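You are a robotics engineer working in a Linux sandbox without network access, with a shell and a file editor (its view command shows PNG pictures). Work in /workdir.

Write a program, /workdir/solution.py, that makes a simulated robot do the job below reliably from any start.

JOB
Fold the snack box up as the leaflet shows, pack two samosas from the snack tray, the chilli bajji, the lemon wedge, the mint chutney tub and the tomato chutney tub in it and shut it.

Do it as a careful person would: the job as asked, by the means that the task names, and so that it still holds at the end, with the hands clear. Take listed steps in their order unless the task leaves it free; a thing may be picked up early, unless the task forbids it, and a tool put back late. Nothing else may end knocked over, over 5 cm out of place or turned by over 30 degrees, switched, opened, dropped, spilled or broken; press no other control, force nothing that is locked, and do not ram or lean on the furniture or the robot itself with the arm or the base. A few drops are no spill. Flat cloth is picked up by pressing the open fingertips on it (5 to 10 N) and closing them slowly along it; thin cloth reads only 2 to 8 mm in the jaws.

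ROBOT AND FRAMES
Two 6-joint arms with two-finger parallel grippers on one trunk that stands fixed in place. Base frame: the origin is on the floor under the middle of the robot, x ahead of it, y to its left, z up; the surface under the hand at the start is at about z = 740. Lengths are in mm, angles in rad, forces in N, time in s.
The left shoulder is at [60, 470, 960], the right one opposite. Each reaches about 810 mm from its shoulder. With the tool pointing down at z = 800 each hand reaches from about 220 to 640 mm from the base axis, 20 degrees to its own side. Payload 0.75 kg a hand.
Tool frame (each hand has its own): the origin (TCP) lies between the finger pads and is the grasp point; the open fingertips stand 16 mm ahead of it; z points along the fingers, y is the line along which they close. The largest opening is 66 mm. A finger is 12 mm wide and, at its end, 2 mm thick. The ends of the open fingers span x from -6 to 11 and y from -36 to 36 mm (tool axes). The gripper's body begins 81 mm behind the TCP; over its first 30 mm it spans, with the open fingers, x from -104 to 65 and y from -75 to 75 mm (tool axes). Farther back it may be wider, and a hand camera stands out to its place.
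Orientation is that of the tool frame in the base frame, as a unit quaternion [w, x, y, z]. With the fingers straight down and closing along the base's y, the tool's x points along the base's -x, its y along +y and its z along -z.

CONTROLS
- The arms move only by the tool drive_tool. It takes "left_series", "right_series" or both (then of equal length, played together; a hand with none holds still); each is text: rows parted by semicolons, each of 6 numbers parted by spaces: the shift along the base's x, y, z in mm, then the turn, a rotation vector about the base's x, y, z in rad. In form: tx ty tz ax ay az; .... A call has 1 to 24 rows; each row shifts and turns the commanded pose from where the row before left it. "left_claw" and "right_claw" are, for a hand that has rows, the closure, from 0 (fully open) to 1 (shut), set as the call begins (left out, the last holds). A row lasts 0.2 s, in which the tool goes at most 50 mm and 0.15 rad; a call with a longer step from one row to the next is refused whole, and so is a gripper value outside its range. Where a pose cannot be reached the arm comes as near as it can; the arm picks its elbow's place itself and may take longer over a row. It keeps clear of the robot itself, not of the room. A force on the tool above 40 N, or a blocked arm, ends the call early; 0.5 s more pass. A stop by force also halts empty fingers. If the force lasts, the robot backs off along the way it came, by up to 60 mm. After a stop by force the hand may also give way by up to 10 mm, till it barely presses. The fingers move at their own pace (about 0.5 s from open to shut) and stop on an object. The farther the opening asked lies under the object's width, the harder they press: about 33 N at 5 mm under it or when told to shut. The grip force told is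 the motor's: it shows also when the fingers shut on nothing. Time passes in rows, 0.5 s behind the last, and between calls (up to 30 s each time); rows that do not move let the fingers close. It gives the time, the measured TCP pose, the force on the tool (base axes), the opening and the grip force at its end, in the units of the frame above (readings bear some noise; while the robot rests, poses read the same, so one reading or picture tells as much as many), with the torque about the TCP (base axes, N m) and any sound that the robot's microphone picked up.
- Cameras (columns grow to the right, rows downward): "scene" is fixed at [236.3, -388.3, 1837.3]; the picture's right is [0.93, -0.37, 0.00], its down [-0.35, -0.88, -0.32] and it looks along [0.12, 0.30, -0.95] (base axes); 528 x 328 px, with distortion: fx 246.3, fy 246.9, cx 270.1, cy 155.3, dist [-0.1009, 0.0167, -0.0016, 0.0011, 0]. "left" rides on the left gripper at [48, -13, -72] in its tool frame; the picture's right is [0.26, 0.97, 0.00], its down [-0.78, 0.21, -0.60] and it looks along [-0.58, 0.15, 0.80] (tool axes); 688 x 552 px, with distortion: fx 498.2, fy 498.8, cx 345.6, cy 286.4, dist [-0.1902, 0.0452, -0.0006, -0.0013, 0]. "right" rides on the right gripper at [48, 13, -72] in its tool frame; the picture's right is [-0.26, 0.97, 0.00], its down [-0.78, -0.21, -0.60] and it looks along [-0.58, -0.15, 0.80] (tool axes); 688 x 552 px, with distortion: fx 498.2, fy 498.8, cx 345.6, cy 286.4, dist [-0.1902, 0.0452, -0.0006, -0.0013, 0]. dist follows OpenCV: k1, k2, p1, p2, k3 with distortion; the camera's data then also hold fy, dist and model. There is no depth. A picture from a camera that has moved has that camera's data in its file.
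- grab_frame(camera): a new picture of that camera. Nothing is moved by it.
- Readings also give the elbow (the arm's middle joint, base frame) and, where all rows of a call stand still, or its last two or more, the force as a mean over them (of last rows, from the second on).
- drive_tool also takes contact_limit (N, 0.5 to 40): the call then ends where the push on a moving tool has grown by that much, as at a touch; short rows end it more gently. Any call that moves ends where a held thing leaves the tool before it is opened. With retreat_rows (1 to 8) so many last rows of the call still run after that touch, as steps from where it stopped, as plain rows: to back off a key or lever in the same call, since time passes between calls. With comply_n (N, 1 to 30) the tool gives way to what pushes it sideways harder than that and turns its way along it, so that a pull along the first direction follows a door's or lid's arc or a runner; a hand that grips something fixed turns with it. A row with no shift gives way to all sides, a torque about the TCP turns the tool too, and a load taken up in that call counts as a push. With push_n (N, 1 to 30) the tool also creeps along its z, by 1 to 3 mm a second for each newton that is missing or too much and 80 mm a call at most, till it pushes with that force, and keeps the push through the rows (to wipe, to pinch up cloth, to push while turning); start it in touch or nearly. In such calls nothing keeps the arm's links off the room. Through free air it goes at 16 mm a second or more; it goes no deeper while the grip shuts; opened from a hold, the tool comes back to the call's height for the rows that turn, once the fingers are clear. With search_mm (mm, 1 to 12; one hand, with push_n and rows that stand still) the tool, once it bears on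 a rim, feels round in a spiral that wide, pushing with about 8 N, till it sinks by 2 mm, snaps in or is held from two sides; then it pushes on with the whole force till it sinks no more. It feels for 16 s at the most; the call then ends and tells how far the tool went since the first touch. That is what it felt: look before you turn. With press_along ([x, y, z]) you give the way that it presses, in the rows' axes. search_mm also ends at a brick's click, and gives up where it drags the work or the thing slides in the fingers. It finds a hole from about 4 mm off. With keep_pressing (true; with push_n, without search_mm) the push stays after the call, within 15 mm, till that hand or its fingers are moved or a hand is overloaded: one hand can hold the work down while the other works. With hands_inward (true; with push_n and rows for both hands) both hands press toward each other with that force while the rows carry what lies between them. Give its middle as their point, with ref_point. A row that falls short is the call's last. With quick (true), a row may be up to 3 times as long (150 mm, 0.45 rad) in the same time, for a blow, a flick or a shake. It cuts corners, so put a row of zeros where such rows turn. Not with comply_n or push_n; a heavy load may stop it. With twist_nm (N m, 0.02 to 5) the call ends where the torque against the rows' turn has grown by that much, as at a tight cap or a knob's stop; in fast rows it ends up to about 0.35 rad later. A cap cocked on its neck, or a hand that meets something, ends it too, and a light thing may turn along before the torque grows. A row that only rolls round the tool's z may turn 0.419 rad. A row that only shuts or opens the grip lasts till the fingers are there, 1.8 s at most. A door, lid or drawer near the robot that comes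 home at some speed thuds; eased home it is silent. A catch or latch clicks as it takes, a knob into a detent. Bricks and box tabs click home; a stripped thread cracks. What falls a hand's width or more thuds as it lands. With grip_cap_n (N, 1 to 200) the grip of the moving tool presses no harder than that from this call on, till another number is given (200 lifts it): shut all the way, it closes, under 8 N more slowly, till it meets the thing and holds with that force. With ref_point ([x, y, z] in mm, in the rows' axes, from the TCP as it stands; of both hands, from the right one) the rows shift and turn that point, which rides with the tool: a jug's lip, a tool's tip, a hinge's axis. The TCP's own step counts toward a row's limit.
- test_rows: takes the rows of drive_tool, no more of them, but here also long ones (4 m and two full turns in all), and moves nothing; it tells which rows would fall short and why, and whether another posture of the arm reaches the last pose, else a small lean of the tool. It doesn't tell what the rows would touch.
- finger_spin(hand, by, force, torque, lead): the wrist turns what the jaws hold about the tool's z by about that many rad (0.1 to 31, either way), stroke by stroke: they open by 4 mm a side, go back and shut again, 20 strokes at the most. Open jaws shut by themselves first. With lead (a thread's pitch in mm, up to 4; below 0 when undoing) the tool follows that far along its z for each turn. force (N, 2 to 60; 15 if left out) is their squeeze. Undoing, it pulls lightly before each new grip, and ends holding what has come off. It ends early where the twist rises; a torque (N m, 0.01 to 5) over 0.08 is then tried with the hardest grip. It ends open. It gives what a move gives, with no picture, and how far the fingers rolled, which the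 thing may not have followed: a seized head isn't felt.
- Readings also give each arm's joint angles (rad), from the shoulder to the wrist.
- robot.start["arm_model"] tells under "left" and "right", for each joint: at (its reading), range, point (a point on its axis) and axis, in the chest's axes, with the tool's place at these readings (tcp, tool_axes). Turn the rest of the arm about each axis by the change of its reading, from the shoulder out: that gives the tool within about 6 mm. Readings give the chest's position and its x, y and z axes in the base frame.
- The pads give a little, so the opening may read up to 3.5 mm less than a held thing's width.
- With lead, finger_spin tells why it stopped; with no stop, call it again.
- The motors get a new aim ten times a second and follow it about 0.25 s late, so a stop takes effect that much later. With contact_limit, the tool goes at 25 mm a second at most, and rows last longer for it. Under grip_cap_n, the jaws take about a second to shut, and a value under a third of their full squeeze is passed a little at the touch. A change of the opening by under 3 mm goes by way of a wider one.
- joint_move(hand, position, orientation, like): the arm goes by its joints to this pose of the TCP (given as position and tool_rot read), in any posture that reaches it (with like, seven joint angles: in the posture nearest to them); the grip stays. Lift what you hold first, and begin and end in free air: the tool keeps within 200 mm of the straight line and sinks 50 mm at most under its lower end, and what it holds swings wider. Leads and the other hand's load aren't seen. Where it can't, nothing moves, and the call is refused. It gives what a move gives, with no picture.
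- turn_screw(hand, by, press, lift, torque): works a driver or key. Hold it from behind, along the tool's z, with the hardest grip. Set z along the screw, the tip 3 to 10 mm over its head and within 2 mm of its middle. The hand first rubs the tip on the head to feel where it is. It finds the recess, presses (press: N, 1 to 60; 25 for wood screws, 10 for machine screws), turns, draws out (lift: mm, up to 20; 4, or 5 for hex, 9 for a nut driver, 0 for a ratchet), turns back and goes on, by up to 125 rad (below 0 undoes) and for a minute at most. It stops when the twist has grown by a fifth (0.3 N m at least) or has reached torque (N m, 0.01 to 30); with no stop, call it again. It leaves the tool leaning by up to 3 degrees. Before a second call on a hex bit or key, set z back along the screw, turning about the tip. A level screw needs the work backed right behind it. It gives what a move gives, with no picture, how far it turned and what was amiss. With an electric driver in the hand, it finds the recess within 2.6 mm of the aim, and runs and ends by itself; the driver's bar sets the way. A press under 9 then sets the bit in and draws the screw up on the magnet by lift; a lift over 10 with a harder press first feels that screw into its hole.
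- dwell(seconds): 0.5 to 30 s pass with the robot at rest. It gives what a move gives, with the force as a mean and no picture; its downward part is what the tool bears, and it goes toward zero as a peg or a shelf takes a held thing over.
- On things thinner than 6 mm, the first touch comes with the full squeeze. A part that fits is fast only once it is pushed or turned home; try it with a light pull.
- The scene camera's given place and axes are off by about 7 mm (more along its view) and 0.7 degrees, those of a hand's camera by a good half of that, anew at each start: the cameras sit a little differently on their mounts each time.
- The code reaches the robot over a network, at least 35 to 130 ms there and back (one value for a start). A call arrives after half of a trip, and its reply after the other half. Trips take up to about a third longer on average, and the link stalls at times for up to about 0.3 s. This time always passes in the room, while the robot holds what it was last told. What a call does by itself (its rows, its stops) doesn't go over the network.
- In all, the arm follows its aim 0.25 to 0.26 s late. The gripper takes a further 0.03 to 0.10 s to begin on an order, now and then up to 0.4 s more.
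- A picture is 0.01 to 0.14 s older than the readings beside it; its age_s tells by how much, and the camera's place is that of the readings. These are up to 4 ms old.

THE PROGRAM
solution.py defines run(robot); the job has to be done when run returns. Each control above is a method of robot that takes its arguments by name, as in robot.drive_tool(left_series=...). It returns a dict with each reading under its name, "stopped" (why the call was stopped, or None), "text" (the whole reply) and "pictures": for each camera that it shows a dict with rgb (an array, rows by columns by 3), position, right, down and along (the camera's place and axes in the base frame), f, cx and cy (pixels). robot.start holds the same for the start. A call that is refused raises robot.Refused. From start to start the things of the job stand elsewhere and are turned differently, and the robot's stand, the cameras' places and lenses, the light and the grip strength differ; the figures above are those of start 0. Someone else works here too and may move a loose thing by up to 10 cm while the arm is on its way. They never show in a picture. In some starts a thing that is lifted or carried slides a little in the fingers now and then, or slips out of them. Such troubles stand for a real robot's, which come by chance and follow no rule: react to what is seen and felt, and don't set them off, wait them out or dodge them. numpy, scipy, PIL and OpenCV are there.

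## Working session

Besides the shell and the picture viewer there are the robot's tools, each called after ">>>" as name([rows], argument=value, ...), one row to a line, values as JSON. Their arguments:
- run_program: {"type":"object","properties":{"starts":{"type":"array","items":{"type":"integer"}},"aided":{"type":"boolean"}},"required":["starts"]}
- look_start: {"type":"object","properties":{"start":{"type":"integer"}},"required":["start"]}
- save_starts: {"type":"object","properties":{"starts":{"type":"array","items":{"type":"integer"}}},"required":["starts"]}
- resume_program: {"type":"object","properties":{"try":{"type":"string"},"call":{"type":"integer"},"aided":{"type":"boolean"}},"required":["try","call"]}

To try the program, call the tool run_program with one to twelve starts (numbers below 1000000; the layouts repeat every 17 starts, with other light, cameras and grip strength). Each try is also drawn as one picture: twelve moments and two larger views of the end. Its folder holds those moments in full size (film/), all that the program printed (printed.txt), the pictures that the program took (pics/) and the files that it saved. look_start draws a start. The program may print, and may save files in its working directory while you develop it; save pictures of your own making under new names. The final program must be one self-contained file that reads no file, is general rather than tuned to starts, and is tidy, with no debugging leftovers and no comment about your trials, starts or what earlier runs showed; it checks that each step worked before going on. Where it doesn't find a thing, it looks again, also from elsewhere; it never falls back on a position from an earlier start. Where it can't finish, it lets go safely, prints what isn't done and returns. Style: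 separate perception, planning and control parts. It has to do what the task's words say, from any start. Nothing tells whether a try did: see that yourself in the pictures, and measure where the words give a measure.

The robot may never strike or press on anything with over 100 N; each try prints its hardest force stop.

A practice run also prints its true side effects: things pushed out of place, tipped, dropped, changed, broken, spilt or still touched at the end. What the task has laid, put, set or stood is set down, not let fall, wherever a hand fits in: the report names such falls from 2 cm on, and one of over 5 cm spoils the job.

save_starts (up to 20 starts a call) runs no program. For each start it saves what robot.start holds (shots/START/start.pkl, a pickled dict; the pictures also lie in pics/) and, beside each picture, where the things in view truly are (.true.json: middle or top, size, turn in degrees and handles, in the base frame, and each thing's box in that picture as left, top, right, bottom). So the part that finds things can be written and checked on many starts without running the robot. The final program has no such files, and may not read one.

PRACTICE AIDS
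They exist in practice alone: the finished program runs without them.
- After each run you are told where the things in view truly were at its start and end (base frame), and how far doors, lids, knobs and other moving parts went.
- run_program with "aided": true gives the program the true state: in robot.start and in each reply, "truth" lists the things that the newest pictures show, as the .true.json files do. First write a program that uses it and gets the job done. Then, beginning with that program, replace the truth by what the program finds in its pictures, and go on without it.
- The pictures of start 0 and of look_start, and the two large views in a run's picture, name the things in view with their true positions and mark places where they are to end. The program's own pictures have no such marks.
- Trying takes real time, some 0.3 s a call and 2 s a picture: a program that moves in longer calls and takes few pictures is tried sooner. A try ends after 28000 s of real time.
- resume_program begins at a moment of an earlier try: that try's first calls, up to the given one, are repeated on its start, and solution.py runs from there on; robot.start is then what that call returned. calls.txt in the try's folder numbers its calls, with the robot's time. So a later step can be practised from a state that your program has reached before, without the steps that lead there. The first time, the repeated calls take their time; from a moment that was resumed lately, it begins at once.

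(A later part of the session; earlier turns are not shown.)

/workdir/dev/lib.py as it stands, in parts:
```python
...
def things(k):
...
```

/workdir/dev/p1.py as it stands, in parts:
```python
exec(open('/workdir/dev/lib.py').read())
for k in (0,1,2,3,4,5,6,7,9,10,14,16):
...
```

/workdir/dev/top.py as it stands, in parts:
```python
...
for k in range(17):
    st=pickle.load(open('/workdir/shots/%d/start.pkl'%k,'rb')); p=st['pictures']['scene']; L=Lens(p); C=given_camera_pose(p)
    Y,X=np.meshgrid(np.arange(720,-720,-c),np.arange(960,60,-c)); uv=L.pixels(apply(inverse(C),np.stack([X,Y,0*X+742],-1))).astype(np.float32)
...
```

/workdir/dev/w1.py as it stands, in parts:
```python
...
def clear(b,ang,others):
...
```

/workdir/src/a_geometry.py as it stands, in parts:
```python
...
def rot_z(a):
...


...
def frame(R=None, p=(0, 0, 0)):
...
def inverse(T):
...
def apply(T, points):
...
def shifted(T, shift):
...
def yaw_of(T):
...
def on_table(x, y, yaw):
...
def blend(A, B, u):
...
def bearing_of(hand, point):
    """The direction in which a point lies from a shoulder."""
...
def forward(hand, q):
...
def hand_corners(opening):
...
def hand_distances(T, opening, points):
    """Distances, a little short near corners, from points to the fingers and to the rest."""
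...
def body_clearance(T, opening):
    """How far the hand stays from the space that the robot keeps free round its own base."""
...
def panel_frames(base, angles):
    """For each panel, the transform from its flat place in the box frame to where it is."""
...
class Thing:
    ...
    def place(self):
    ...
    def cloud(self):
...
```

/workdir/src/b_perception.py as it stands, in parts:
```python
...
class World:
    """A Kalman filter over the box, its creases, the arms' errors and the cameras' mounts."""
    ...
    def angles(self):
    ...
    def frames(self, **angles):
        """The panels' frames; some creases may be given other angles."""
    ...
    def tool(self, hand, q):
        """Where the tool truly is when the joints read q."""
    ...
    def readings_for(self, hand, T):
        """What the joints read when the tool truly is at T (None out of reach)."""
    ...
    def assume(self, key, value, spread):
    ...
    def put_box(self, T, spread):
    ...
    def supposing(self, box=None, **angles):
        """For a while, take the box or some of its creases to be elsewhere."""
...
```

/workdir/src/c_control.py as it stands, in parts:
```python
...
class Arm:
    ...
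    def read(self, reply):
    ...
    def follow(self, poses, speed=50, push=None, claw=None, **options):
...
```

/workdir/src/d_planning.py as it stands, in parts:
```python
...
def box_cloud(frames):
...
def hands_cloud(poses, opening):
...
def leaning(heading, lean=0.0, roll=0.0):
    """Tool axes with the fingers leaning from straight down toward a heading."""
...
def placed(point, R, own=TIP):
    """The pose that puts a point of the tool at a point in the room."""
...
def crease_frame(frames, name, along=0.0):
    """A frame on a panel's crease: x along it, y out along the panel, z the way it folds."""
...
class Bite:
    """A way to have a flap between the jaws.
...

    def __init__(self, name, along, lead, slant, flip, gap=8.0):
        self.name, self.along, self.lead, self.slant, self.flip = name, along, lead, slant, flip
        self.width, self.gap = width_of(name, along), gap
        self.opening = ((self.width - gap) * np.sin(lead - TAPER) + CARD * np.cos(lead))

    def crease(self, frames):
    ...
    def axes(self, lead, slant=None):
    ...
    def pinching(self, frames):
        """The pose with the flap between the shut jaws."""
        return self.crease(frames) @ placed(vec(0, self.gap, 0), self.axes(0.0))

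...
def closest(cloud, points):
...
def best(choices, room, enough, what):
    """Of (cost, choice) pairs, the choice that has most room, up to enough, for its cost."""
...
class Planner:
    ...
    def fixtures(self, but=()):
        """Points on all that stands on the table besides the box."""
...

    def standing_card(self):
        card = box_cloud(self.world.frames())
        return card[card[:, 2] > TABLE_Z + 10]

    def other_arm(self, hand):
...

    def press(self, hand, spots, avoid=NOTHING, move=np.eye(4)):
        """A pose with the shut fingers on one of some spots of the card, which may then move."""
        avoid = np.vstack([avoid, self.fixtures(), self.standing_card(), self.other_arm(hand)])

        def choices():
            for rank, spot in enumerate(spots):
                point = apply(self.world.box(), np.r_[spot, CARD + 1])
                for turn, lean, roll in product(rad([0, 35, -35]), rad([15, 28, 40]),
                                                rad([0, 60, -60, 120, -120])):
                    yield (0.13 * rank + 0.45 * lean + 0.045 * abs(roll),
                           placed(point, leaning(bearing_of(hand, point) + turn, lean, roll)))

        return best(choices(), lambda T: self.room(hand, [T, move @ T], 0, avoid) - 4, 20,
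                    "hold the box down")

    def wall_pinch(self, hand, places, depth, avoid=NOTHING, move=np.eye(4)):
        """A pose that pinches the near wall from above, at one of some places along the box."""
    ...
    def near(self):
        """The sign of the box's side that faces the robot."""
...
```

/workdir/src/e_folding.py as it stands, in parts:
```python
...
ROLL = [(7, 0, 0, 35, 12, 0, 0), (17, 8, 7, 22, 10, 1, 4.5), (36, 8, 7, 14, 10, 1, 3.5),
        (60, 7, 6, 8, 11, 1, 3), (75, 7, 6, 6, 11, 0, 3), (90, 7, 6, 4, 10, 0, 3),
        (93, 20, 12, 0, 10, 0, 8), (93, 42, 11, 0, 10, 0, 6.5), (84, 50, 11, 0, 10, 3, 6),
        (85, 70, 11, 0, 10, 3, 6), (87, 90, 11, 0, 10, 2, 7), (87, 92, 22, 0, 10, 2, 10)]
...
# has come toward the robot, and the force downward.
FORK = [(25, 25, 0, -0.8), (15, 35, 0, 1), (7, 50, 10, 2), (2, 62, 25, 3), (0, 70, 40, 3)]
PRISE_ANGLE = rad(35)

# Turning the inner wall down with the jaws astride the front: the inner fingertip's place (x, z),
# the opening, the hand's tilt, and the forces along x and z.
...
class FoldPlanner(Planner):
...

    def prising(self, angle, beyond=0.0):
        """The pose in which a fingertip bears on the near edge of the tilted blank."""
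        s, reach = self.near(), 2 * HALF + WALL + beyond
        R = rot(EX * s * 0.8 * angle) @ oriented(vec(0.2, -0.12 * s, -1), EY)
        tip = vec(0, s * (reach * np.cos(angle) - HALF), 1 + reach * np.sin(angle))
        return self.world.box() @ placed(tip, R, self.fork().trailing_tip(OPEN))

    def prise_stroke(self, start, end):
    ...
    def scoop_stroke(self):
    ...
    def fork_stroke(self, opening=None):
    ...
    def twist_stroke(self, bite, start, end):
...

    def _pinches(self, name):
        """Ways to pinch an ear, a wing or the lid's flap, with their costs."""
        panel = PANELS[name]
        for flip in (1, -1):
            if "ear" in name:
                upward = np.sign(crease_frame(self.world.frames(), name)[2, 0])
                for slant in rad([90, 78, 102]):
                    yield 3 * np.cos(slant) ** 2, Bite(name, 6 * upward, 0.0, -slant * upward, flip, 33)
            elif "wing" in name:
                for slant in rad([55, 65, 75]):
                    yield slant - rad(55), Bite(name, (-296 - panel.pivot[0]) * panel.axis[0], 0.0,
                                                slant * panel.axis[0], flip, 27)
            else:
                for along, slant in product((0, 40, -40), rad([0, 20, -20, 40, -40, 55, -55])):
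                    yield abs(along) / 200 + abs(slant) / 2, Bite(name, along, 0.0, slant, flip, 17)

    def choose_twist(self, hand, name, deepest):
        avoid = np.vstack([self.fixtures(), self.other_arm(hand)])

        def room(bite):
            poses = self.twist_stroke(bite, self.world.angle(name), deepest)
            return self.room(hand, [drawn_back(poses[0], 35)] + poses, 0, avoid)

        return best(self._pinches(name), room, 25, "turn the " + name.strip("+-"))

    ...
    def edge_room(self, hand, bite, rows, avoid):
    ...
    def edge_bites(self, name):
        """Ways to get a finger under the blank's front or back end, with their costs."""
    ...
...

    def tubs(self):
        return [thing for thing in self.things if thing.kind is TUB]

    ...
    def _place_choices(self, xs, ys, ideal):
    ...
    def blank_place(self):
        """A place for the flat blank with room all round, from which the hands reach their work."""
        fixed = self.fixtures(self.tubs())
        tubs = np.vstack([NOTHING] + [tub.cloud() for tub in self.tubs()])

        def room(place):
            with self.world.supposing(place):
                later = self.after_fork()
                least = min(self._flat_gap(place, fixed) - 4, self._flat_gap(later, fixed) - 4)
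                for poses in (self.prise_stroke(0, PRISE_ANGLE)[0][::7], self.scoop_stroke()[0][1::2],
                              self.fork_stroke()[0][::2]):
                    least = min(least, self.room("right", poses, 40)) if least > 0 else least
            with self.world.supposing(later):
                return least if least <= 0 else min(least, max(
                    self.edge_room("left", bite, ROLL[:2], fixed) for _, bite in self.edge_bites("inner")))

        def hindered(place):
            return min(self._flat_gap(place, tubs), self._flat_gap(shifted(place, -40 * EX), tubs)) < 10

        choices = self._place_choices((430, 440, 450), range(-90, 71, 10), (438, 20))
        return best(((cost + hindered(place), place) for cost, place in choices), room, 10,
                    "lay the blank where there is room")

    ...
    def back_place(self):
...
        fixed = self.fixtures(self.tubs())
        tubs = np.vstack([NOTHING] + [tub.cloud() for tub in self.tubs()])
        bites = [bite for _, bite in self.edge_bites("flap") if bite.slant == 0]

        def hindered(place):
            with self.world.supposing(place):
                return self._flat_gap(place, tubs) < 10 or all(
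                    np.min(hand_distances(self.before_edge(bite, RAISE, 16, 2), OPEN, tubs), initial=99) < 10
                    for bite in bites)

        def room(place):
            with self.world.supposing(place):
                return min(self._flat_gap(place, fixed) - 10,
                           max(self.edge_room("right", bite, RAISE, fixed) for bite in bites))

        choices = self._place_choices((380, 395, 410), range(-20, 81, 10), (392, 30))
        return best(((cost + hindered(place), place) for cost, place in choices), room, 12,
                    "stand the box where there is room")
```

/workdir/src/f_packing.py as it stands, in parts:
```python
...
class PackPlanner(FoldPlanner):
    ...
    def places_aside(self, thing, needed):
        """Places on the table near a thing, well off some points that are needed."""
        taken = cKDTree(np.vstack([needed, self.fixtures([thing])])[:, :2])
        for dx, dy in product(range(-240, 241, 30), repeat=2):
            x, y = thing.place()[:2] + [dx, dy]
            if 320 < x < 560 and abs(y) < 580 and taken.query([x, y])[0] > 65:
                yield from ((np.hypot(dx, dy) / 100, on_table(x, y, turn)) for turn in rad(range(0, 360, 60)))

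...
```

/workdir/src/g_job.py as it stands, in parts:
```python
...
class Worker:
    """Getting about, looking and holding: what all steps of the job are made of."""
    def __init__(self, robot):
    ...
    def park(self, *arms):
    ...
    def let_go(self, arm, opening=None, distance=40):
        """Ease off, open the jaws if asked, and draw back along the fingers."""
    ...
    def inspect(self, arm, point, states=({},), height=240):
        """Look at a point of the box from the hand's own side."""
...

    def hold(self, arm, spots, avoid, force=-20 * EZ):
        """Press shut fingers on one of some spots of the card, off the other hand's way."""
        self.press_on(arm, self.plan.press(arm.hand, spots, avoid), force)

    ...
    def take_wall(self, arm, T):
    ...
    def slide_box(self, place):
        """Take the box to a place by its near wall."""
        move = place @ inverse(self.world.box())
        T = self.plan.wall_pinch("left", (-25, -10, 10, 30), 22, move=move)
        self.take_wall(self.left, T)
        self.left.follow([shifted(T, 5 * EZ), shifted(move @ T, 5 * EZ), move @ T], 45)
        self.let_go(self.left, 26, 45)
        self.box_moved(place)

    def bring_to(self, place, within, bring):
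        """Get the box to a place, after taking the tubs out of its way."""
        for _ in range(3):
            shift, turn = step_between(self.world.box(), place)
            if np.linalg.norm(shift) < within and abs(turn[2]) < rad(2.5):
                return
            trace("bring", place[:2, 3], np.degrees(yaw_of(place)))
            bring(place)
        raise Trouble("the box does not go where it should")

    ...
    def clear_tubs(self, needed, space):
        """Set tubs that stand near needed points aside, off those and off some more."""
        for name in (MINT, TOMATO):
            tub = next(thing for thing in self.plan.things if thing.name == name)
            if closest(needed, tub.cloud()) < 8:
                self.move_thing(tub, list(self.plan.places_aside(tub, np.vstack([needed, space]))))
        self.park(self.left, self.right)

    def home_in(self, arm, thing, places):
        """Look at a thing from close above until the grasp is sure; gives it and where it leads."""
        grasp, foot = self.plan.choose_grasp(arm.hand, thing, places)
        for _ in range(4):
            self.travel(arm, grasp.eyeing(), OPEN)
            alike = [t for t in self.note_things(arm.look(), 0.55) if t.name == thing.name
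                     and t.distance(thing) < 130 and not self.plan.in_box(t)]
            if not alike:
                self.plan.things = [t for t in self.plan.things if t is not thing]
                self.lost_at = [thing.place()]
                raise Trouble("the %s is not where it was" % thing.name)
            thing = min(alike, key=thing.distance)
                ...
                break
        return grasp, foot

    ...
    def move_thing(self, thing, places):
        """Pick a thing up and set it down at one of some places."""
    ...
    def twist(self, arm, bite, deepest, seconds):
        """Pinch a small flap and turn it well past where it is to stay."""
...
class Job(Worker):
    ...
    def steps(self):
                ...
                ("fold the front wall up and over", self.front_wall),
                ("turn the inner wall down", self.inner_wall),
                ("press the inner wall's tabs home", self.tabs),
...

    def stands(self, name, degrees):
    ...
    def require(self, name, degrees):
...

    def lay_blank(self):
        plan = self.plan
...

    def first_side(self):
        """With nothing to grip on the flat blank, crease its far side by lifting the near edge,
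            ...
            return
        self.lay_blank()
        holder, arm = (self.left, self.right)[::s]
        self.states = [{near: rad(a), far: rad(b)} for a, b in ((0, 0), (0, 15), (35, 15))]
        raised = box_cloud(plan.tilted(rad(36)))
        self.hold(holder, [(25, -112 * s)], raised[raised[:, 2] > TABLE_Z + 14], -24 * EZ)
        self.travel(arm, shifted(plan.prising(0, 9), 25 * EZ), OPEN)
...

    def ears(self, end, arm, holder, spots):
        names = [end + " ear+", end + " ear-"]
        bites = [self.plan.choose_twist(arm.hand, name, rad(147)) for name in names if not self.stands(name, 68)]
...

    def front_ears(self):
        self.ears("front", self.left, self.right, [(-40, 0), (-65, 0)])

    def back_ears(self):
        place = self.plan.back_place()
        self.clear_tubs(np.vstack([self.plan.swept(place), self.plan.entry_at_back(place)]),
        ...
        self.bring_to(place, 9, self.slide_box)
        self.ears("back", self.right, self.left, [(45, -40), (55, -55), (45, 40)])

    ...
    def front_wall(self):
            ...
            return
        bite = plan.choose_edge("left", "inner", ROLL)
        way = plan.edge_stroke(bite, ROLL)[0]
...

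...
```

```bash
s=s.replace("""        above = apply(T, hand_corners(self.opening)[:len(FINGER)] * [1, -1, 1])[:, 2].min()
        above = min(above, apply(T, hand_corners(self.opening)[:len(FINGER)])[:, 2].min())
        self.pose = drawn_back(T, (above - self.foot[2, 3] - kind.low) / T[2, 2])""","""        tips = FINGER[:4] + [0, self.opening / 2, 0]
        lowest = apply(T, np.vstack([tips, tips * [1, -1, 1]]))[:, 2].min()
        self.pose = drawn_back(T, (lowest - self.foot[2, 3] - kind.low) / T[2, 2])""")
open(p,'w').write(s)
p='/workdir/src/e_folding.py'; s=open(p).read()
s=s.replace('''    def back_place(self):
        """A place for the box from which its back can be raised, and the space that this takes."""''','''    def entry_at_back(self, place):
        """Points on the hand as it waits behind the blank's back end."""
        with self.world.supposing(place):
            bite = self.choose_edge("right", "flap", RAISE, self.tubs())
            return hand_cloud(self.before_edge(bite, RAISE, 16, 2), OPEN)

    def space_at_back(self, place):
        """Points on the table that are best kept free behind a box at a place."""
        return apply(place, np.mgrid[-440:0:20, -130:131:20, :1].reshape(3, -1).T)

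    def back_place(self):
        """A place for the box from which its back can be raised."""''')
s=s.replace('''    def choose_edge(self, hand, name, rows):
        fixtures = self.fixtures()''','''    def choose_edge(self, hand, name, rows, but=()):
        fixtures = self.fixtures(but)''')
open(p,'w').write(s)
EOF
cat > dev/lib.py <<'EOF'
import glob,pickle,json,sys,os,time,traceback
for _f in sorted(glob.glob('/workdir/src/[a-z]_*.py')): exec(compile(open(_f).read(),_f,'exec'))
np.set_printoptions(precision=1,suppress=True,linewidth=200)
def overlay(view,sg=None,things=(),world=None):
    im=(255*(view.rgb/255.)**0.7).astype(np.uint8).copy(); e=sg and sg.edges
    if e is not None:
        for p,a,c,cl in zip(e['uv'],sg.agree,e['on_card'],e['clear']):
            if cl: cv2.circle(im,tuple(np.round(p*16).astype(int)),24 if view.camera!='scene' else 6,((0,255,255) if a else (255,0,255)) if c else ((0,200,0) if a else (255,0,0)),-1,cv2.LINE_AA,4)
    for t in things:
        uv=view.lens.pixels(apply(inverse(world.camera(view))@t.pose,t.kind.points)).astype(np.int32); cv2.polylines(im,[cv2.convexHull(uv)],True,(0,0,255),1,cv2.LINE_AA); cv2.putText(im,t.name[:3],tuple(uv.mean(0).astype(int)),0,.5,(0,0,255),1)
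    return im
def sheet(ims,cols,path='/workdir/v/a.png',scale=1):
    ims=[cv2.resize(i,None,fx=scale,fy=scale,interpolation=cv2.INTER_AREA) if scale!=1 else i for i in ims]
    H=max(i.shape[0] for i in ims);W=max(i.shape[1] for i in ims); S=np.zeros((H*-(-len(ims)//cols),W*cols,3),np.uint8)
    for k,i in enumerate(ims): S[k//cols*H:k//cols*H+i.shape[0],k%cols*W:k%cols*W+i.shape[1]]=i
    cv2.imwrite(path,S[:,:,::-1])
SHORT=lambda n:n.replace('snack box ','').replace('right ','R').replace('left ','L').replace(' wall','').replace(' ','').replace('front','f').replace('back','b').replace('lidw','w').replace('lidf','f').replace('walltop','top')
class Proxy:
    "logs calls; keeps the newest truth"
    def __init__(s,robot,n=0): s.r=robot; s.start=robot.start; s.Refused=robot.Refused; s.n=n; s.truth={}; s.f=open('dbg.txt','w'); s.last=robot.start; s.take(robot.start); s.t0=time.time()
    def take(s,r):
        t=r.get('truth'); t=t['things'] if isinstance(t,dict) else (t or []); s.fresh=[]
        for k in t:
            n=k['name']; n=n+'2' if n in s.fresh else n
            s.truth[n]=k; s.fresh.append(n)
    def __getattr__(s,m):
        if m.startswith('__'): raise AttributeError(m)
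        def f(**kw):
            r=getattr(s.r,m)(**kw); s.n+=1; s.take(r)
            if 't' in r: s.last=r
            for l in r['text'].split('\n'):
                if l and not l.startswith(('left_','right_','t:','chest','taken')) and 'allow' not in l: s.log('   !',l[:150])
            return r
        return f
    def log(s,*a): print('[%d]'%s.n,*a,file=s.f,flush=True)
    def state(s,job):
        "truth of the creases that changed since last told"
        told=s.__dict__.setdefault('told',{}); out=[]
        for n in s.fresh:
            if 'now' in s.truth[n] and abs(s.truth[n]['now']-told.get(n,0))>1.5: told[n]=s.truth[n]['now']; out.append('%s=%.0f'%(SHORT(n),told[n]))
        b=s.truth.get('snack box')
        if b and 'snack box' in s.fresh and b.get('tilt'): out.append('tilt %s'%b['tilt'])
        return ' '.join(out)
def truebox(px):
    b=px.truth['snack box']; return on_table(*b['centre'][:2],rad(b['yaw']-90))
def save(name,im): cv2.imwrite(name+'.jpg',im[:,:,::-1],[cv2.IMWRITE_JPEG_QUALITY,80])
def setup(job,px,snaps=True):
    global trace
    said={}
    def trace(tag,o=None,*more):
        w=job.world; name='%03d'%px.n
        if tag=='look':
            sg=more[0]; save(name,overlay(o,sg)); d=''
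            if 'snack box' in px.fresh:
                if not hasattr(job,'offset') or px.n<17: job.offset=w.box()@inverse(truebox(px))
                E=inverse(job.offset@truebox(px))@w.box(); d='err %.1f %.1f %.1f'%(*E[:2,3],np.degrees(yaw_of(E)))
            ch={n:a for n,a in w.angles().items() if abs(a-said.get(n,0))>.03}; said.update(ch)
            px.log(tag,o.camera[0],'%d/%d'%(sg._count(None,True),sg.sought()),'at %.0f %.0f %.0f'%(*w.x[:2],np.degrees(w.x[2])),d,' '.join('%s=%.0f'%(SHORT(n),np.degrees(a)) for n,a in ch.items()),'|',px.state(job))
        elif tag=='things':
            save(name,overlay(o,None,more[0],w)); px.log(tag,o.camera[0],', '.join('%s %.0f %.0f m%.1f%s'%(t.name[:3],*t.place()[:2],t.misfit,'' if t.whole==1 else '/%.1f'%t.whole) for t in more[0]))
        elif isinstance(o,Arm):
            Bi=inverse(w.box()); p=apply(Bi@o.pose(),TIP); px.log(tag,o.hand[0],p.round(0),'lag',(Bi[:3,:3]@o.lag()).round(1),'ex',(Bi[:3,:3]@o.exerted()).round(0),'w',o.opening,'sq %.0f'%o.squeeze)
            if more and snaps: v=o.look(); save('%03d'%px.n,overlay(v)); px.log('snap |',px.state(job))
        else: px.log(tag,o,*more)
def jdump(name,job):
    extra={k:v for k,v in job.__dict__.items() if k not in('robot','world','rig','arms','plan','left','right')}
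    pl=job.plan; pickle.dump((job.robot.n,job.world.__dict__,{h:{k:v for k,v in a.__dict__.items() if k not in('rig','world')} for h,a in job.arms.items()},extra,(pl.leaflet,pl.tray,[(t.name,t.pose) for t in pl.things],job.rig.clicks)),open(name+'.pkl','wb'))
def jload(path,robot):
    n,wd,ad,extra,(lf,tr,th,cl)=pickle.load(open(path,'rb')); px=Proxy(robot,n); w=World.__new__(World); w.__dict__=wd
    rig=Rig.__new__(Rig); rig.robot=px; rig.world=w; rig.arms={}; rig.clicks=cl
    for h in ad: a=rig.arms[h]=Arm.__new__(Arm); a.__dict__=dict(ad[h],rig=rig,world=w)
    job=Job.__new__(Job); job.robot=px; job.world=w; job.rig=rig; job.arms=rig.arms; job.left,job.right=rig.arms['left'],rig.arms['right']; job.plan=pl=PackPlanner(rig)
    pl.leaflet,pl.tray,pl.things=lf,tr,[Thing(*t) for t in th]; job.__dict__.update(extra)
    return job,px
def drive(robot,resume=None,last=99,snaps=True,tries=None,halt=False):
    "resume=(run number, step index): goes on with that step"
    global TRIES
    if tries: TRIES=tries
    if resume: job,px=jload(glob.glob('/workdir/runs/%s*/s%02d.pkl'%resume)[0],robot)
    else: px=Proxy(robot); job=Job(px)
    setup(job,px,snaps); steps=job.steps()
    try:
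        for i in range(resume[1] if resume else 0,min(last+1,len(steps))):
            jdump('s%02d'%i,job); px.log('==== STEP',i,steps[i][0],'wall %.0f cpu %.0f'%(time.time()-px.t0,time.process_time()))
            if halt: steps[i][1](); job.states=[{}]; continue
            t=job.attempt(steps[i][1])
            if t is not None: px.log('GAVE UP',t); return
        jdump('s%02d'%(i+1),job); job.stand_clear(); px.log('==== END wall %.0f cpu %.0f'%(time.time()-px.t0,time.process_time()))
    except Exception: px.log('CRASH',traceback.format_exc()[-700:])
def pic(path):
    p=json.load(open(path[:-4]+'.json')); p['rgb']=cv2.imread(path)[:,:,::-1].copy(); return p
def view_of(path,opening=66):
    p=pic(path); cam=os.path.basename(path)[:-4].split('_')[1]
    if cam=='scene': return View(cam,p)
    return View(cam,p,joints_for(cam,given_camera_pose(p)@inverse(nominal_mount(cam))),opening)
def things(k):
    out={}
    for cam in ('left','right','scene'):
        t=json.load(open('/workdir/shots/%d/pics/000_%s.true.json'%(k,cam)))['things']; seen=[]
        for a in t:
            n=a['name']; n=n+'2' if n in seen else n; seen.append(n); out[n]=a
    return out
EOF
python3 -c "
exec(open('dev/lib.py').read())
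t=things(0)
for n,a in t.items():
    if not n.startswith('snack box '): print(n,{k:v for k,v in a.items() if k not in('box','name')})
print([ (k,len([n for n in things(k) if not n.startswith('snack box ')])) for k in range(17)])
for k in (0,1,2,3,4,5,6,7,9,10,14,16):
    w=World.__new__(World); w.__dict__=pickle.load(open('dev/w%d.pkl'%k,'rb')); lf=find_leaflet(w,[view_of(f) for f in sorted(glob.glob('runs/041_start%d/pics/*scene.png'%k))]); print(k,lf[:2,3],round(np.degrees(yaw_of(lf))),end='; ')
"
```

```text
snack box {'centre': [461.0, 15.0, 741.0], 'size': [193.0, 193.0, 3.0], 'yaw': 158.0, 'tilt': 0, 'foot_top_z': [740.0, 743.0]}
samosa {'centre': [375.0, 326.0, 762.0], 'size': [57.0, 52.0, 37.0], 'yaw': -34.0, 'tilt': 0, 'foot_top_z': [744.0, 781.0]}
samosa2 {'centre': [430.0, 365.0, 762.0], 'size': [57.0, 52.0, 37.0], 'yaw': 26.0, 'tilt': 0, 'foot_top_z': [744.0, 781.0]}
chilli bajji {'centre': [450.0, 465.0, 756.0], 'size': [88.0, 28.0, 25.0], 'yaw': 56.0, 'tilt': 0, 'foot_top_z': [744.0, 769.0]}
lemon wedge {'centre': [500.0, 437.0, 755.0], 'size': [56.0, 23.0, 23.0], 'yaw': 66.0, 'tilt': 0, 'foot_top_z': [744.0, 767.0]}
mint chutney tub {'centre': [421.0, -384.0, 755.0], 'size': [50.0, 50.0, 31.0], 'yaw': 104.0, 'tilt': 0, 'foot_top_z': [740.0, 771.0]}
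tomato chutney tub {'centre': [470.0, -486.0, 755.0], 'size': [50.0, 50.0, 31.0], 'yaw': 14.0, 'tilt': 0, 'foot_top_z': [740.0, 771.0]}
snack tray {'centre': [438.0, 395.0, 746.0], 'size': [140.0, 270.0, 12.0], 'yaw': -34.0, 'tilt': 0, 'foot_top_z': [740.0, 752.0]}
[(0, 8), (1, 8), (2, 7), (3, 8), (4, 7), (5, 8), (6, 8), (7, 8), (8, 7), (9, 8), (10, 7), (11, 8), (12, 7), (13, 7), (14, 7), (15, 8), (16, 8)]
0 [680.  25.] 15; 1 [650. 115.] -3; 2 [ 630. -135.] 6; 3 [620. -40.] 3; 4 [660. -30.] 9; 5 [ 635. -130.] 0; 6 [610. 110.] 3; 7 [ 640. -100.] -9; 9 [ 650. -125.] 9; 10 [ 640. -145.] -15; 14 [ 625. -220.] -12; 16 [ 615. -115.] 0; 
```

```bash
cd /workdir; cat > dev/dry.py <<'EOF'
exec(open('/workdir/dev/lib.py').read())
import inspect
LEAF={0:(680,25,15),1:(650,115,-3),2:(630,-135,6),3:(620,-40,3),4:(660,-30,9),5:(635,-130,0),6:(610,110,3),7:(640,-100,-9),9:(650,-125,9),10:(640,-145,-15),14:(625,-220,-12),16:(615,-115,0)}
verbose='-v' in sys.argv; out=[]
def callers():
    f=sys._getframe(2); r=[]
    while f: r.append(f); f=f.f_back
    return r
def trace(tag,*a):
    if tag=='best':
        r,c=float(a[1].split()[1]),float(a[1].split()[3])
        if verbose or r<6 or c>1: out.append('%s(%.0f,%.1f)'%(a[0][:22],r,c))
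    if tag=='bring': out.append('BRING %s %.0f'%a)
    if tag=='TROUBLE': out.append('TROUBLE '+a[0])
def play(rig,*moves,**o):
    fr=callers(); names=[f.f_code.co_name for f in fr]; ln=[f.f_lineno for f in fr if f.f_code.co_name not in ('follow','grip')][:2]
    for m in moves:
        a=m.arm; Q=m.states[:,:6]
        if m.claw is not None:
            a.opening=m.claw
            if m.claw==0 and 'travel' not in names: a.opening=10.8 if 'inner_wall' in names else [f.f_locals['thing'].kind.width for f in fr if f.f_code.co_name=='move_thing'][0] if 'move_thing' in names else 1.8
        lim=np.minimum(Q-Q_LOW,Q_HIGH-Q).min(0); Ts=[a.world.tool(a.hand,q) for q in Q[::3]]; body=min(body_clearance(forward(a.hand,q),a.opening) for q in Q[::2]); low=min(apply(T,hand_corners(a.opening))[:,2].min() for T in Ts)-740
        oa=job.plan.other_arm(a.hand); near=min(np.min(hand_distances(T,a.opening,oa)) for T in Ts); fx=job.plan.fixtures(); fix=min(np.min(hand_distances(T,a.opening,fx)) for T in Ts) if 'move_thing' not in names else 99
        bad=[t for t,c in (('LIMIT%d:%.2f'%(lim.argmin(),lim.min()),lim.min()<-0.02),('BODY%.0f'%body,body<3),('TABLE%.0f'%low,low<-2.5),('ARM%.0f'%near,near<4),('FIX%.0f'%fix,fix<4)) if c]
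        if bad: out.append('!%s%s %s'%(a.hand[0],ln,' '.join(bad)))
        a.goal=a.q=Q[-1]; a.push=m.states[-1,6:]
def wait(rig,s): rig.clicks+=any(f.f_code.co_name=='tabs' for f in callers()) and s==5
class Fine:
    def fails(s): return False
def look(job,arm,states=({},)):
    for n,a in max(states,key=lambda s:sum(s.values())).items(): job.world.assume(n,a,.01)
    return Fine()
Rig.play=play; Rig.wait=wait; Arm.learn=lambda s:None; Arm.look=lambda s:None; Worker.look=look; Worker.note_things=lambda s,v,w=0:list(s.plan.things); World.see_box=lambda *a:None
class Dry: Refused=KeyError
ks=[int(a) for a in sys.argv[1].split(',')] if sys.argv[1]!='all' else range(17); last=int(sys.argv[2]) if len(sys.argv)>2 and sys.argv[2].isdigit() else 99
for k in ks:
    r=Dry(); r.start=pickle.load(open('/workdir/shots/%d/start.pkl'%k,'rb')); job=Job(r); t=things(k); pl=job.plan; b=t['snack box']; t0=time.time()
    job.world.put_box(on_table(*b['centre'][:2],rad(b['yaw']-90)),[1,1,.01]); x,y,a=LEAF.get(k,(630,0,0)); pl.leaflet=on_table(x,y,rad(a))
    for n,a in t.items():
        n=n.rstrip('2')
        if n in KINDS: pl.things.append(Thing(n,frame(rot_z(rad(a['yaw'])),(*a['centre'][:2],a['foot_top_z'][0]))@frame(p=(0,-7*(n==SAMOSA),0))))
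    pl.tray=on_table(*t['snack tray']['centre'][:2],rad(t['snack tray']['yaw']+90)) if 'snack tray' in t else on_table(*np.mean([h.place()[:2] for h in pl.things if h.kind is not TUB],0),rad(t[BAJJI]['yaw']))
    for h,a in job.arms.items(): a.goal=a.q=job.world.readings_for(h,frame(leaning(0.0),(300,-400*SIDE[h],1060)))
    line=''
    for i,(what,step) in list(enumerate(job.steps()))[2:last+1]:
        out.clear()
        try: step(); job.states=[{}]
        except Trouble as e: out.append('TROUBLE %s %s'%(e,[f.lineno for f in traceback.extract_tb(e.__traceback__) if 'g_job' in f.filename])); line+=' <%d> '%i+'; '.join(out); break
        if out: line+=' <%d> '%i+'; '.join(dict.fromkeys(out))
    print(k,'%.0fs'%(time.time()-t0),line,flush=True)
EOF
export OMP_NUM_THREADS=1 OPENBLAS_NUM_THREADS=1; time python3 dev/dry.py 8 -v 2>&1 | tail -20
```

```text
8 25s  <2> lay the blank where th(10,0.3); BRING [440.  20.] 90; hold the box down(20,0.1); look at the work(15,0.0); hold the box down(6,0.2); hold the box down(20,0.2) <3> push a side up(12,0.3); hold the box down(20,0.3); look at the work(15,0.0) <4> turn the front ear(25,0.0); turn the front ear(13,0.0); hold the box down(20,0.5); look at the work(15,0.0) <5> get under the blank's (20,0.0); look at the work(15,0.0); take hold of the box(18,0.0); hold the box down(18,0.5) <6> reach the front wall(39,0.0); hold the box down(20,0.4); look at the work(15,0.0) <7> reach the front wall(39,0.0); press on the front wal(40,0.0); hold the box down(20,0.4); look at the work(15,0.0) <8> stand the box where th(12,0.1); get under the blank's (20,0.1); turn the back ear(25,0.0); turn the back ear(1,0.0); hold the box down(1,0.2); look at the work(15,0.0); !r[292, 488] ARM4; !r[292, 488] ARM2; !r[295, 488] ARM2 <9> look at the work(15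,0.0); get under the blank's (20,0.1); take hold of the box(17,0.1) <10> take hold of the box(18,0.0); look at the work(15,0.0); turn the wing(25,0.3); turn the wing(11,0.3); turn the flap(25,0.0) <11> take hold of the samos(9,0.3); set the samosa down(6,0.2); carry the samosa(12,2.6); look at the work(15,0.0) <12> take hold of the samos(9,0.9); set the samosa down(6,0.0); carry the samosa(12,1.3); look at the work(15,0.0) <13> take hold of the chill(7,0.0); set the chilli bajji d(6,0.8); carry the chilli bajji(9,2.6); look at the work(15,0.0) <14> take hold of the lemon(7,0.0); set the lemon wedge do(4,0.0); carry the lemon wedge(11,1.5); look at the work(15,0.0) <15> take hold of the mint (3,0.0); set the mint chutney t(3,4.3); take hold of the mint (3,0.0); set the mint chutney t(3,4.3); TROUBLE found no way to carry the mint chutney tub [649, 230]
real	0m24.940s
user	0m24.404s
sys	0m0.279s
```

```bash
cd /workdir; python3 - <<'EOF'
p='/workdir/src/d_planning.py'; s=open(p).read()
s=s.replace('''    def __init__(self, name, along, lead, slant, flip, gap=8.0):
        self.name, self.along, self.lead, self.slant, self.flip = name, along, lead, slant, flip
''','''    def __init__(self, name, along, lead, slant, flip, gap=8.0, sway=np.eye(3)):
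        self.name, self.along, self.lead, self.slant, self.flip = name, along, lead, slant, flip
        self.sway = sway                # a small lean of the hand that a pinch at the tips allows
''')
s=s.replace('''        return self.crease(frames) @ placed(vec(0, self.gap, 0), self.axes(0.0))''','''        crease = self.crease(frames)
        return placed(apply(crease, [0, self.gap, 0]), self.sway @ crease[:3, :3] @ self.axes(0.0))''')
open(p,'w').write(s)
p='/workdir/src/e_folding.py'; s=open(p).read()
s=s.replace('''    def _pinches(self, name):''','''    def _pinches(self, hand, name):''').replace("self._pinches(name)","self._pinches(hand, name)")
s=s.replace('''                upward = np.sign(crease_frame(self.world.frames(), name)[2, 0])
                for slant in rad([90, 78, 102]):
                    yield 3 * np.cos(slant) ** 2, Bite(name, 6 * upward, 0.0, -slant * upward, flip, 33)''','''                crease = crease_frame(self.world.frames(), name)
                upward, outward = np.sign(crease[2, 0]), rot_z(bearing_of(hand, crease[:3, 3]))
                for sway in rad([0, 4, 8]):
                    yield 4 * sway, Bite(name, 6 * upward, 0.0, -np.pi / 2 * upward, flip, 33,
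                                         rot(-sway * outward[:, 1]))''')
s=s.replace("(7, 50, 10, 2), (2, 62, 25, 3), (0, 70, 40, 3)]","(7, 50, 12, 2), (2, 62, 30, 3), (0, 70, 50, 3)]")
s=s.replace("shifted(place, -40 * EX)","shifted(place, -FORK[-1][2] * EX)")
s=s.replace("self._place_choices((430, 440, 450), range(-90, 71, 10), (438, 20))","self._place_choices((422, 430, 440), range(-90, 71, 10), (430, 20))")
s=s.replace("self._place_choices((380, 395, 410), range(-20, 81, 10), (392, 30))","self._place_choices((365, 380, 395), range(-20, 81, 10), (378, 20))")
open(p,'w').write(s)
p='/workdir/src/g_job.py'; s=open(p).read()
old=s[s.index("        names = [end + \" ear+\""):s.index("    def front_ears(self):")]
new='''        names, deepest = [end + " ear+", end + " ear-"], rad(147)
        point = PANELS[end].pivot * 1.1 + 20 * EZ
        for name in names:
            if not self.stands(name, 68):
                bite = self.plan.choose_twist(arm.hand, name, deepest)
                self.hold(holder, spots, hands_cloud(self.plan.twist_stroke(bite, 0, deepest), 24))
                self.inspect(arm, point)
                self.twist(arm, bite, deepest, 7)
                self.let_go(holder)
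                self.park(holder, arm)
        self.inspect(arm, point)
        self.park(arm)
        for name in names:
            self.require(name, 68)

'''
s=s.replace(old,new)
s=s.replace("[(-40, 0), (-65, 0)])","[(-40, 0), (-65, 0), (-60, 45), (-60, -45)])").replace("[(45, -40), (55, -55), (45, 40)])","[(45, 0), (45, -40), (45, 40), (55, -55), (55, 55)])")
open(p,'w').write(s)
EOF
export OMP_NUM_THREADS=1 OPENBLAS_NUM_THREADS=1; (python3 dev/dry.py 0,1,2,4,5,6,7,8 10 > /tmp/d1 2>&1 &  python3 dev/dry.py 9,10,11,12,13,14,15,16 10 > /tmp/d2 2>&1; wait); cat /tmp/d1 /tmp/d2
```

```text
0 16s  <2> BRING [430.  20.] 90 <8> hold the box down(4,0.2)
1 1s  <2> BRING [422.  50.] 90; TROUBLE a pose is out of the right arm's reach [418]
2 14s  <2> BRING [430.  20.] 90 <8> hold the box down(4,0.2)
4 15s  <2> BRING [430.  20.] 90 <8> hold the box down(4,0.2)
5 15s  <2> lay the blank where th(10,1.2); set the tomato chutney(6,3.0); carry the tomato chutn(12,1.2); BRING [430.  20.] 90 <8> hold the box down(4,0.2)
6 15s  <2> BRING [430.  20.] 90 <8> set the tomato chutney(6,1.5); carry the tomato chutn(12,1.2); hold the box down(4,0.2)
7 2s  <2> BRING [430. -50.] 84; TROUBLE found no way to hold the box down [411, 135]
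8 15s  <2> BRING [430.  20.] 90 <8> hold the box down(4,0.2)
9 3s  <2> lay the blank where th(10,1.8); BRING [430. -50.] 84; TROUBLE found no way to hold the box down [411, 135]
10 1s  <2> TROUBLE a pose is out of the right arm's reach [418]
11 15s  <2> BRING [430.  20.] 90 <8> hold the box down(4,0.2)
12 15s  <2> BRING [430. -10.] 90; hold the box down(0,0.3) <8> hold the box down(3,0.2); hold the box down(5,0.4)
13 16s  <2> BRING [430.   0.] 90; hold the box down(3,0.3) <8> hold the box down(3,0.2); hold the box down(5,0.4)
14 15s  <2> BRING [430.  10.] 90 <8> hold the box down(4,0.2)
15 15s  <2> BRING [430.  20.] 90 <8> set the mint chutney t(6,1.7); hold the box down(4,0.2)
16 15s  <2> lay the blank where th(10,1.2); set the mint chutney t(6,1.9); carry the mint chutney(12,1.5); BRING [430.  20.] 90 <8> hold the box down(4,0.2)
```

```bash
cd /workdir; python3 - <<'EOF'
p='/workdir/src/d_planning.py'; s=open(p).read()
s=s.replace('''    def standing_card(self):
        card = box_cloud(self.world.frames())
        return card[card[:, 2] > TABLE_Z + 10]''','''    def standing_card(self, above=10.0):
        card = box_cloud(self.world.frames())
        return card[card[:, 2] > TABLE_Z + above]''')
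s=s.replace('''        avoid = np.vstack([avoid, self.fixtures(), self.standing_card(), self.other_arm(hand)])

        def choices():
            for rank, spot in enumerate(spots):
                point = apply(self.world.box(), np.r_[spot, CARD + 1])''','''        avoid = np.vstack([avoid, self.fixtures(), self.standing_card(height + 7), self.other_arm(hand)])

        def choices():
            for rank, spot in enumerate(spots):
                point = apply(self.world.box(), np.r_[spot, height + 1])''')
s=s.replace("def press(self, hand, spots, avoid=NOTHING, move=np.eye(4)):","def press(self, hand, spots, avoid=NOTHING, move=np.eye(4), height=CARD):")
open(p,'w').write(s)
p='/workdir/src/e_folding.py'; s=open(p).read()
s=s.replace('''    def prising(self, angle, beyond=0.0):''','''    def prise_place(self):
        """Where along the box its near edge is lifted, so that both hands reach their places."""
        return np.clip(20 - self.near() * self.world.box()[1, 3], -30, 58)

    def prising(self, angle, beyond=0.0):''')
s=s.replace("tip = vec(0, s * (reach * np.cos(angle) - HALF)","tip = vec(self.prise_place(), s * (reach * np.cos(angle) - HALF)")
s=s.replace("self.prise_stroke(0, PRISE_ANGLE)[0][::7]","[self.prising(0), self.prising(PRISE_ANGLE)]")
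open(p,'w').write(s)
p='/workdir/src/g_job.py'; s=open(p).read()
s=s.replace("self.hold(holder, [(25, -112 * s)],","self.hold(holder, [(plan.prise_place() + 25, -112 * s)],")
s=s.replace("def hold(self, arm, spots, avoid, force=-20 * EZ):","def hold(self, arm, spots, avoid, force=-20 * EZ, height=CARD):").replace("self.plan.press(arm.hand, spots, avoid), force)","self.plan.press(arm.hand, spots, avoid, height=height), force)")
s=s.replace("def ears(self, end, arm, holder, spots):","def ears(self, end, arm, holder, spots, height):")
s=s.replace("self.hold(holder, spots, hands_cloud(self.plan.twist_stroke(bite, 0, deepest), 24))","way = hands_cloud(self.plan.twist_stroke(bite, 0, deepest), 24)\n                self.hold(holder, spots, way, -16 * EZ, height)")
s=s.replace("(-60, 45), (-60, -45)])","(-60, 45), (-60, -45)], CARD)").replace("[(45, 0), (45, -40), (45, 40), (55, -55), (55, 55)])","[(91, 0), (91, 40), (91, -40)], WALL + CARD)")
open(p,'w').write(s)
EOF
cat > dev/dd.sh <<'EOF'
cd /workdir; export OMP_NUM_THREADS=1 OPENBLAS_NUM_THREADS=1; (python3 dev/dry.py ${2:-0,1,2,4,5,6,7,8} $1 > /tmp/d1 2>&1 &  python3 dev/dry.py ${3:-9,10,11,12,13,14,15,16} $1 > /tmp/d2 2>&1; wait); cat /tmp/d1 /tmp/d2 | cut -c1-900
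EOF
chmod +x dev/dd.sh; dev/dd.sh 10 1,7,8,12 9,10,13,16
```

```text
1 11s  <2> BRING [430.  50.] 90
7 1s  <2> BRING [430. -50.] 84; TROUBLE found no way to hold the box down [411, 135]
8 11s  <2> BRING [430.  20.] 90
12 14s  <2> BRING [430. -10.] 90
9 2s  <2> lay the blank where th(10,1.8); BRING [430. -50.] 84; TROUBLE found no way to hold the box down [411, 135]
10 11s  <8> set the tomato chutney(6,1.5); carry the tomato chutn(12,1.1)
13 12s  <2> BRING [430.   0.] 90
16 13s  <2> BRING [422.  60.] 90 <8> set the mint chutney t(6,1.9); carry the mint chutney(12,1.5)
```

```bash
cd /workdir; python3 - <<'EOF'
p='/workdir/src/d_planning.py'; s=open(p).read()
s=s.replace('''product(rad([0, 35, -35]), rad([15, 28, 40]),
                                                rad([0, 60, -60, 120, -120])):
                    yield (0.13 * rank + 0.45 * lean + 0.045 * abs(roll),''','''product(rad([0, 25, -25, 45, -45]), rad([15, 23, 31, 39]),
                                                rad(range(-135, 181, 45))):
                    yield (0.13 * rank + 0.45 * lean + 0.045 * abs(roll) + 0.02 * abs(turn),''')
open(p,'w').write(s)
EOF
dev/dd.sh 10 7 9; python3 - <<'EOF'
exec(open('/workdir/dev/lib.py').read())
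for k in (7,9,5,3): print(k,[(n[:6],a['centre'][:2],a.get('yaw')) for n,a in things(k).items() if not n.startswith('snack box ')])
EOF
```

```text
7 21s  <2> BRING [430. -50.] 84; hold the box down(0,0.2); !r[418, 47] ARM0; !r[422, 47] ARM2 <4> turn the front ear(1,0.6) <8> BRING [380.  20.] 90
9 21s  <2> lay the blank where th(10,1.8); BRING [430. -50.] 84; hold the box down(0,0.2); !r[418, 47] ARM0; !r[422, 47] ARM2 <4> turn the front ear(1,0.6) <8> BRING [380.  20.] 90
7 [('snack ', [359.0, -87.0], -161.0), ('samosa', [406.0, 247.0], -28.0), ('samosa', [456.0, 292.0], 32.0), ('chilli', [467.0, 393.0], 62.0), ('lemon ', [519.0, 370.0], 72.0), ('mint c', [627.0, -444.0], 63.0), ('tomato', [336.0, -577.0], -10.0), ('snack ', [462.0, 322.0], -28.0)]
9 [('snack ', [362.0, -20.0], 165.0), ('samosa', [375.0, 367.0], -128.0), ('samosa', [406.0, 426.0], 172.0), ('chilli', [400.0, 268.0], -98.0), ('lemon ', [342.0, 271.0], -88.0), ('mint c', [549.0, -372.0], -14.0), ('tomato', [376.0, -478.0], -30.0), ('snack ', [380.0, 337.0], 172.0)]
5 [('snack ', [437.0, 62.0], 176.0), ('samosa', [574.0, 366.0], 87.0), ('samosa', [581.0, 299.0], 27.0), ('chilli', [497.0, 433.0], 117.0), ('lemon ', [546.0, 463.0], 127.0), ('mint c', [377.0, -496.0], -133.0), ('tomato', [276.0, -292.0], 101.0), ('snack ', [552.0, 388.0], 27.0)]
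3 [('snack ', [429.0, -191.0], 29.0), ('samosa', [325.0, 375.0], -99.0), ('samosa', [324.0, 443.0], -159.0), ('chilli', [395.0, 302.0], -69.0), ('lemon ', [343.0, 276.0], -59.0), ('mint c', [241.0, -328.0], 162.0), ('tomato', [362.0, -452.0], -133.0), ('snack ', [344.0, 352.0], -159.0)]
```

```bash
cd /workdir; python3 - <<'EOF'
p='/workdir/src/e_folding.py'; s=open(p).read()
s=s[:s.index("    def tubs(self):")]+'''    def footprint(self, zone=NOTHING):
        """Points on the table under the box as it is folded, and in a zone, in the box's frame."""
        return np.vstack([box_cloud(panel_frames(np.eye(4), self.world.angles())), zone]) * [1, 1, 0]

    def _work_place(self, xs, ys, ideal, room, zone=NOTHING):
        """A place for the box, and the points on the table that it needs free to get and be there.

        With the box supposed at a place, room(points) tells how well the hands can work on it.
        Tubs count against a place only as a cost, for they can be set aside.
        """
        here, tubs = self.world.box(), [thing for thing in self.things if thing.kind is TUB]
        fixed, loose = self.fixtures(tubs), np.vstack([NOTHING] + [tub.cloud()[::3] for tub in tubs])
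        card, needed = (cKDTree(self.footprint(extra)[:, :2]) for extra in (NOTHING, zone))

        def gap(place, points):
            return min(tree.query(apply(inverse(T), points)[:, :2])[0].min(initial=99)
                       for tree, T in ((needed, place), (card, blend(here, place, 0.5))))

        def room_at(place):
            least = gap(place, fixed) - 4
            with self.world.supposing(place):
                return least if least <= 0 else min(least, room(fixed))

        places = [(0.25 + np.hypot(x - ideal[0], y - ideal[1]) / 150 + abs(turn), on_table(x, y, np.pi / 2 + turn))
                  for x, y, turn in product(xs, ys, rad([0, 6, -6, 12]))]
        if (xs[0] - 6 < here[0, 3] < xs[-1] + 8 and ys[0] - 6 < here[1, 3] < ys[-1] + 6
                and abs(yaw_of(here) - rad(93)) < rad(12)):
            places.append((0.0, here))
        place = best([(cost + (gap(T, loose) < 8), T) for cost, T in places], room_at, 9, "make room for the work")
        return place, np.vstack([apply(place, self.footprint(zone))] + [
            apply(blend(here, place, u), self.footprint()) for u in (0.3, 0.65)])

    def blank_place(self):
        def room(_):
            return min(self.room("right", poses, 40) for poses in (
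                [self.prising(0), self.prising(PRISE_ANGLE)], self.scoop_stroke()[0][1::2], self.fork_stroke()[0][::2]))

        return self._work_place((422, 430, 440), range(-90, 71, 10), (430, 20), room,
                                self.footprint() + [0, FORK[-1][2], 0])

    def _twist_room(self, hand, name):
        return max(self.room(hand, self.twist_stroke(bite, 0, EAR_TWIST)[::3], 0) for _, bite in self._pinches(hand, name))

    def front_ears_place(self):
        return self._work_place((350, 365, 380, 395), range(-70, 81, 10), self.world.box()[:2, 3],
                                lambda _: min(self._twist_room("left", "front ear" + s) for s in "+-"))

    def front_wall_place(self):
        def room(fixed):
            return max(self.edge_room("left", bite, ROLL, fixed) for _, bite in self.edge_bites("inner")) - 3

        return self._work_place((350, 365, 380, 395), range(-90, 81, 10), self.world.box()[:2, 3], room)

    def back_place(self):
        behind = np.mgrid[-425:-360:10, -10:51:10, :1].reshape(3, -1).T
        return self._work_place((365, 380, 390), range(-10, 61, 10), (378, 20),
                                lambda _: self._twist_room("right", "back ear-"), behind)
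'''
s=s.replace("PRISE_ANGLE = rad(35)\n","PRISE_ANGLE = rad(35)\nEAR_TWIST = rad(147)\n")
s=s.replace('''    def choose_edge(self, hand, name, rows, but=()):
        fixtures = self.fixtures(but)''','''    def choose_edge(self, hand, name, rows):
        fixtures = self.fixtures()''')
open(p,'w').write(s)
p='/workdir/src/g_job.py'; s=open(p).read()
old=s[s.index("    def bring_to(self"):s.index("    def home_in(self")]
new='''    def make_room(self, choose, bring):
        """Get the box to a place that suits the next step, after taking the tubs out of its way."""
        for _ in range(3):
            place, needed = choose()
            for name in (MINT, TOMATO):
                tub = next(thing for thing in self.plan.things if thing.name == name)
                if closest(needed[:, :2], tub.cloud()[:, :2]) < 7:
                    self.move_thing(tub, list(self.plan.places_aside(tub, needed)))
                    self.park(self.left, self.right)
            if np.allclose(place, self.world.box(), atol=1e-3):
                return
            trace("bring", place[:2, 3], np.degrees(yaw_of(place)))
            bring(place)

    # ---- moving things ---------------------------------------------------------------

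'''
s=s.replace(old,new)
old=s[s.index("    def lay_blank(self"):s.index("    def first_side(self")]
s=s.replace(old,"").replace("        self.lay_blank()\n","        self.make_room(plan.blank_place, self.drag_blank)\n")
s=s.replace("""        self.hold(holder, [(plan.prise_place() + 25, -112 * s)], raised[raised[:, 2] > TABLE_Z + 14], -24 * EZ)""","""        way = [plan.prising(PRISE_ANGLE)] + plan.scoop_stroke()[0][-1:]
        self.hold(holder, [(plan.prise_place() + ahead, -114 * s) for ahead in (15, 28)],
                  np.vstack([raised[raised[:, 2] > TABLE_Z + 14], hands_cloud(way, OPEN)]), -24 * EZ)""")
old=s[s.index("        place = self.plan.back_place()"):s.index('        self.ears("back"')]
s=s.replace(old,"        self.make_room(self.plan.back_place, self.slide_box)\n")
s=s.replace('''    def front_ears(self):
''','''    def front_ears(self):
        self.make_room(self.plan.front_ears_place, self.slide_box)
''')
s=s.replace('''        bite = plan.choose_edge("left", "inner", ROLL)''','''        self.make_room(plan.front_wall_place, self.slide_box)
        bite = plan.choose_edge("left", "inner", ROLL)''')
s=s.replace('''names, deepest = [end + " ear+", end + " ear-"], rad(147)''','''names, deepest = [end + " ear+", end + " ear-"], EAR_TWIST''')
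s=s.replace('''        T = self.plan.wall_pinch("left", (-25, -10, 10, 30), 22, move=move)
        self.take_wall(self.left, T)
        self.left.follow([shifted(T, 5 * EZ), shifted(move @ T, 5 * EZ), move @ T], 45)
        self.let_go(self.left, 26, 45)
''','''        T = self.plan.wall_pinch("right", (-60, -40, -20, 0), 22, move=move)
        self.take_wall(self.right, T)
        self.right.follow([shifted(T, 4 * EZ), shifted(move @ T, 4 * EZ), move @ T], 45)
        self.let_go(self.right, 26, 45)
        self.park(self.right)
''')
open(p,'w').write(s)
p='/workdir/src/f_packing.py'; s=open(p).read()
s=s.replace('''        """Places on the table near a thing, well off some points that are needed."""
        taken = cKDTree(np.vstack([needed, self.fixtures([thing])])[:, :2])''','''        """Places on the table near a thing, well off some points and the lane behind the box."""
        lane = np.mgrid[290:480:20, -440:0:20, :1].reshape(3, -1).T
        taken = cKDTree(np.vstack([needed, lane, self.fixtures([thing])])[:, :2])''').replace("taken.query([x, y])[0] > 65","taken.query([x, y])[0] > 60")
open(p,'w').write(s)
EOF
dev/dd.sh 10
```

```text
0 22s  <2> set the mint chutney t(6,1.2); carry the mint chutney(12,1.2); BRING [430.  30.] 90 <5> BRING [365.  20.] 90
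1 19s  <2> BRING [430.  40.] 90
2 15s  <2> BRING [430.  20.] 90
4 15s  <2> BRING [430.  20.] 90
5 12s  <2> BRING [422.  50.] 102 <10> TROUBLE found no way to turn the wing [622]
6 14s  <2> BRING [430.  20.] 90 <8> BRING [380.  20.] 102 <10> TROUBLE found no way to turn the wing [622]
7 16s  <2> BRING [430. -40.] 90 <5> BRING [365. -50.] 90 <8> BRING [380.  20.] 90
8 13s  <8> BRING [380.  20.] 96
9 25s  <2> BRING [430. -20.] 90 <5> BRING [365. -50.] 90 <8> BRING [380.  20.] 90
10 19s  <8> BRING [365.  20.] 84
11 15s  <2> BRING [430.  20.] 90
12 15s  <2> BRING [422.   0.] 90
13 17s  <2> BRING [430.  20.] 90 <5> BRING [380.   0.] 90
14 16s  <2> BRING [430.  10.] 90
15 14s  <2> BRING [430.  20.] 90 <8> BRING [380.  20.] 102 <10> TROUBLE found no way to turn the wing [622]
16 15s  <2> BRING [422.  60.] 90 <8> set the mint chutney t(6,2.1); carry the mint chutney(6,1.5); BRING [390.  50.] 96; turn the back ear(5,0.6) <10> TROUBLE found no way to turn the wing [622]
```

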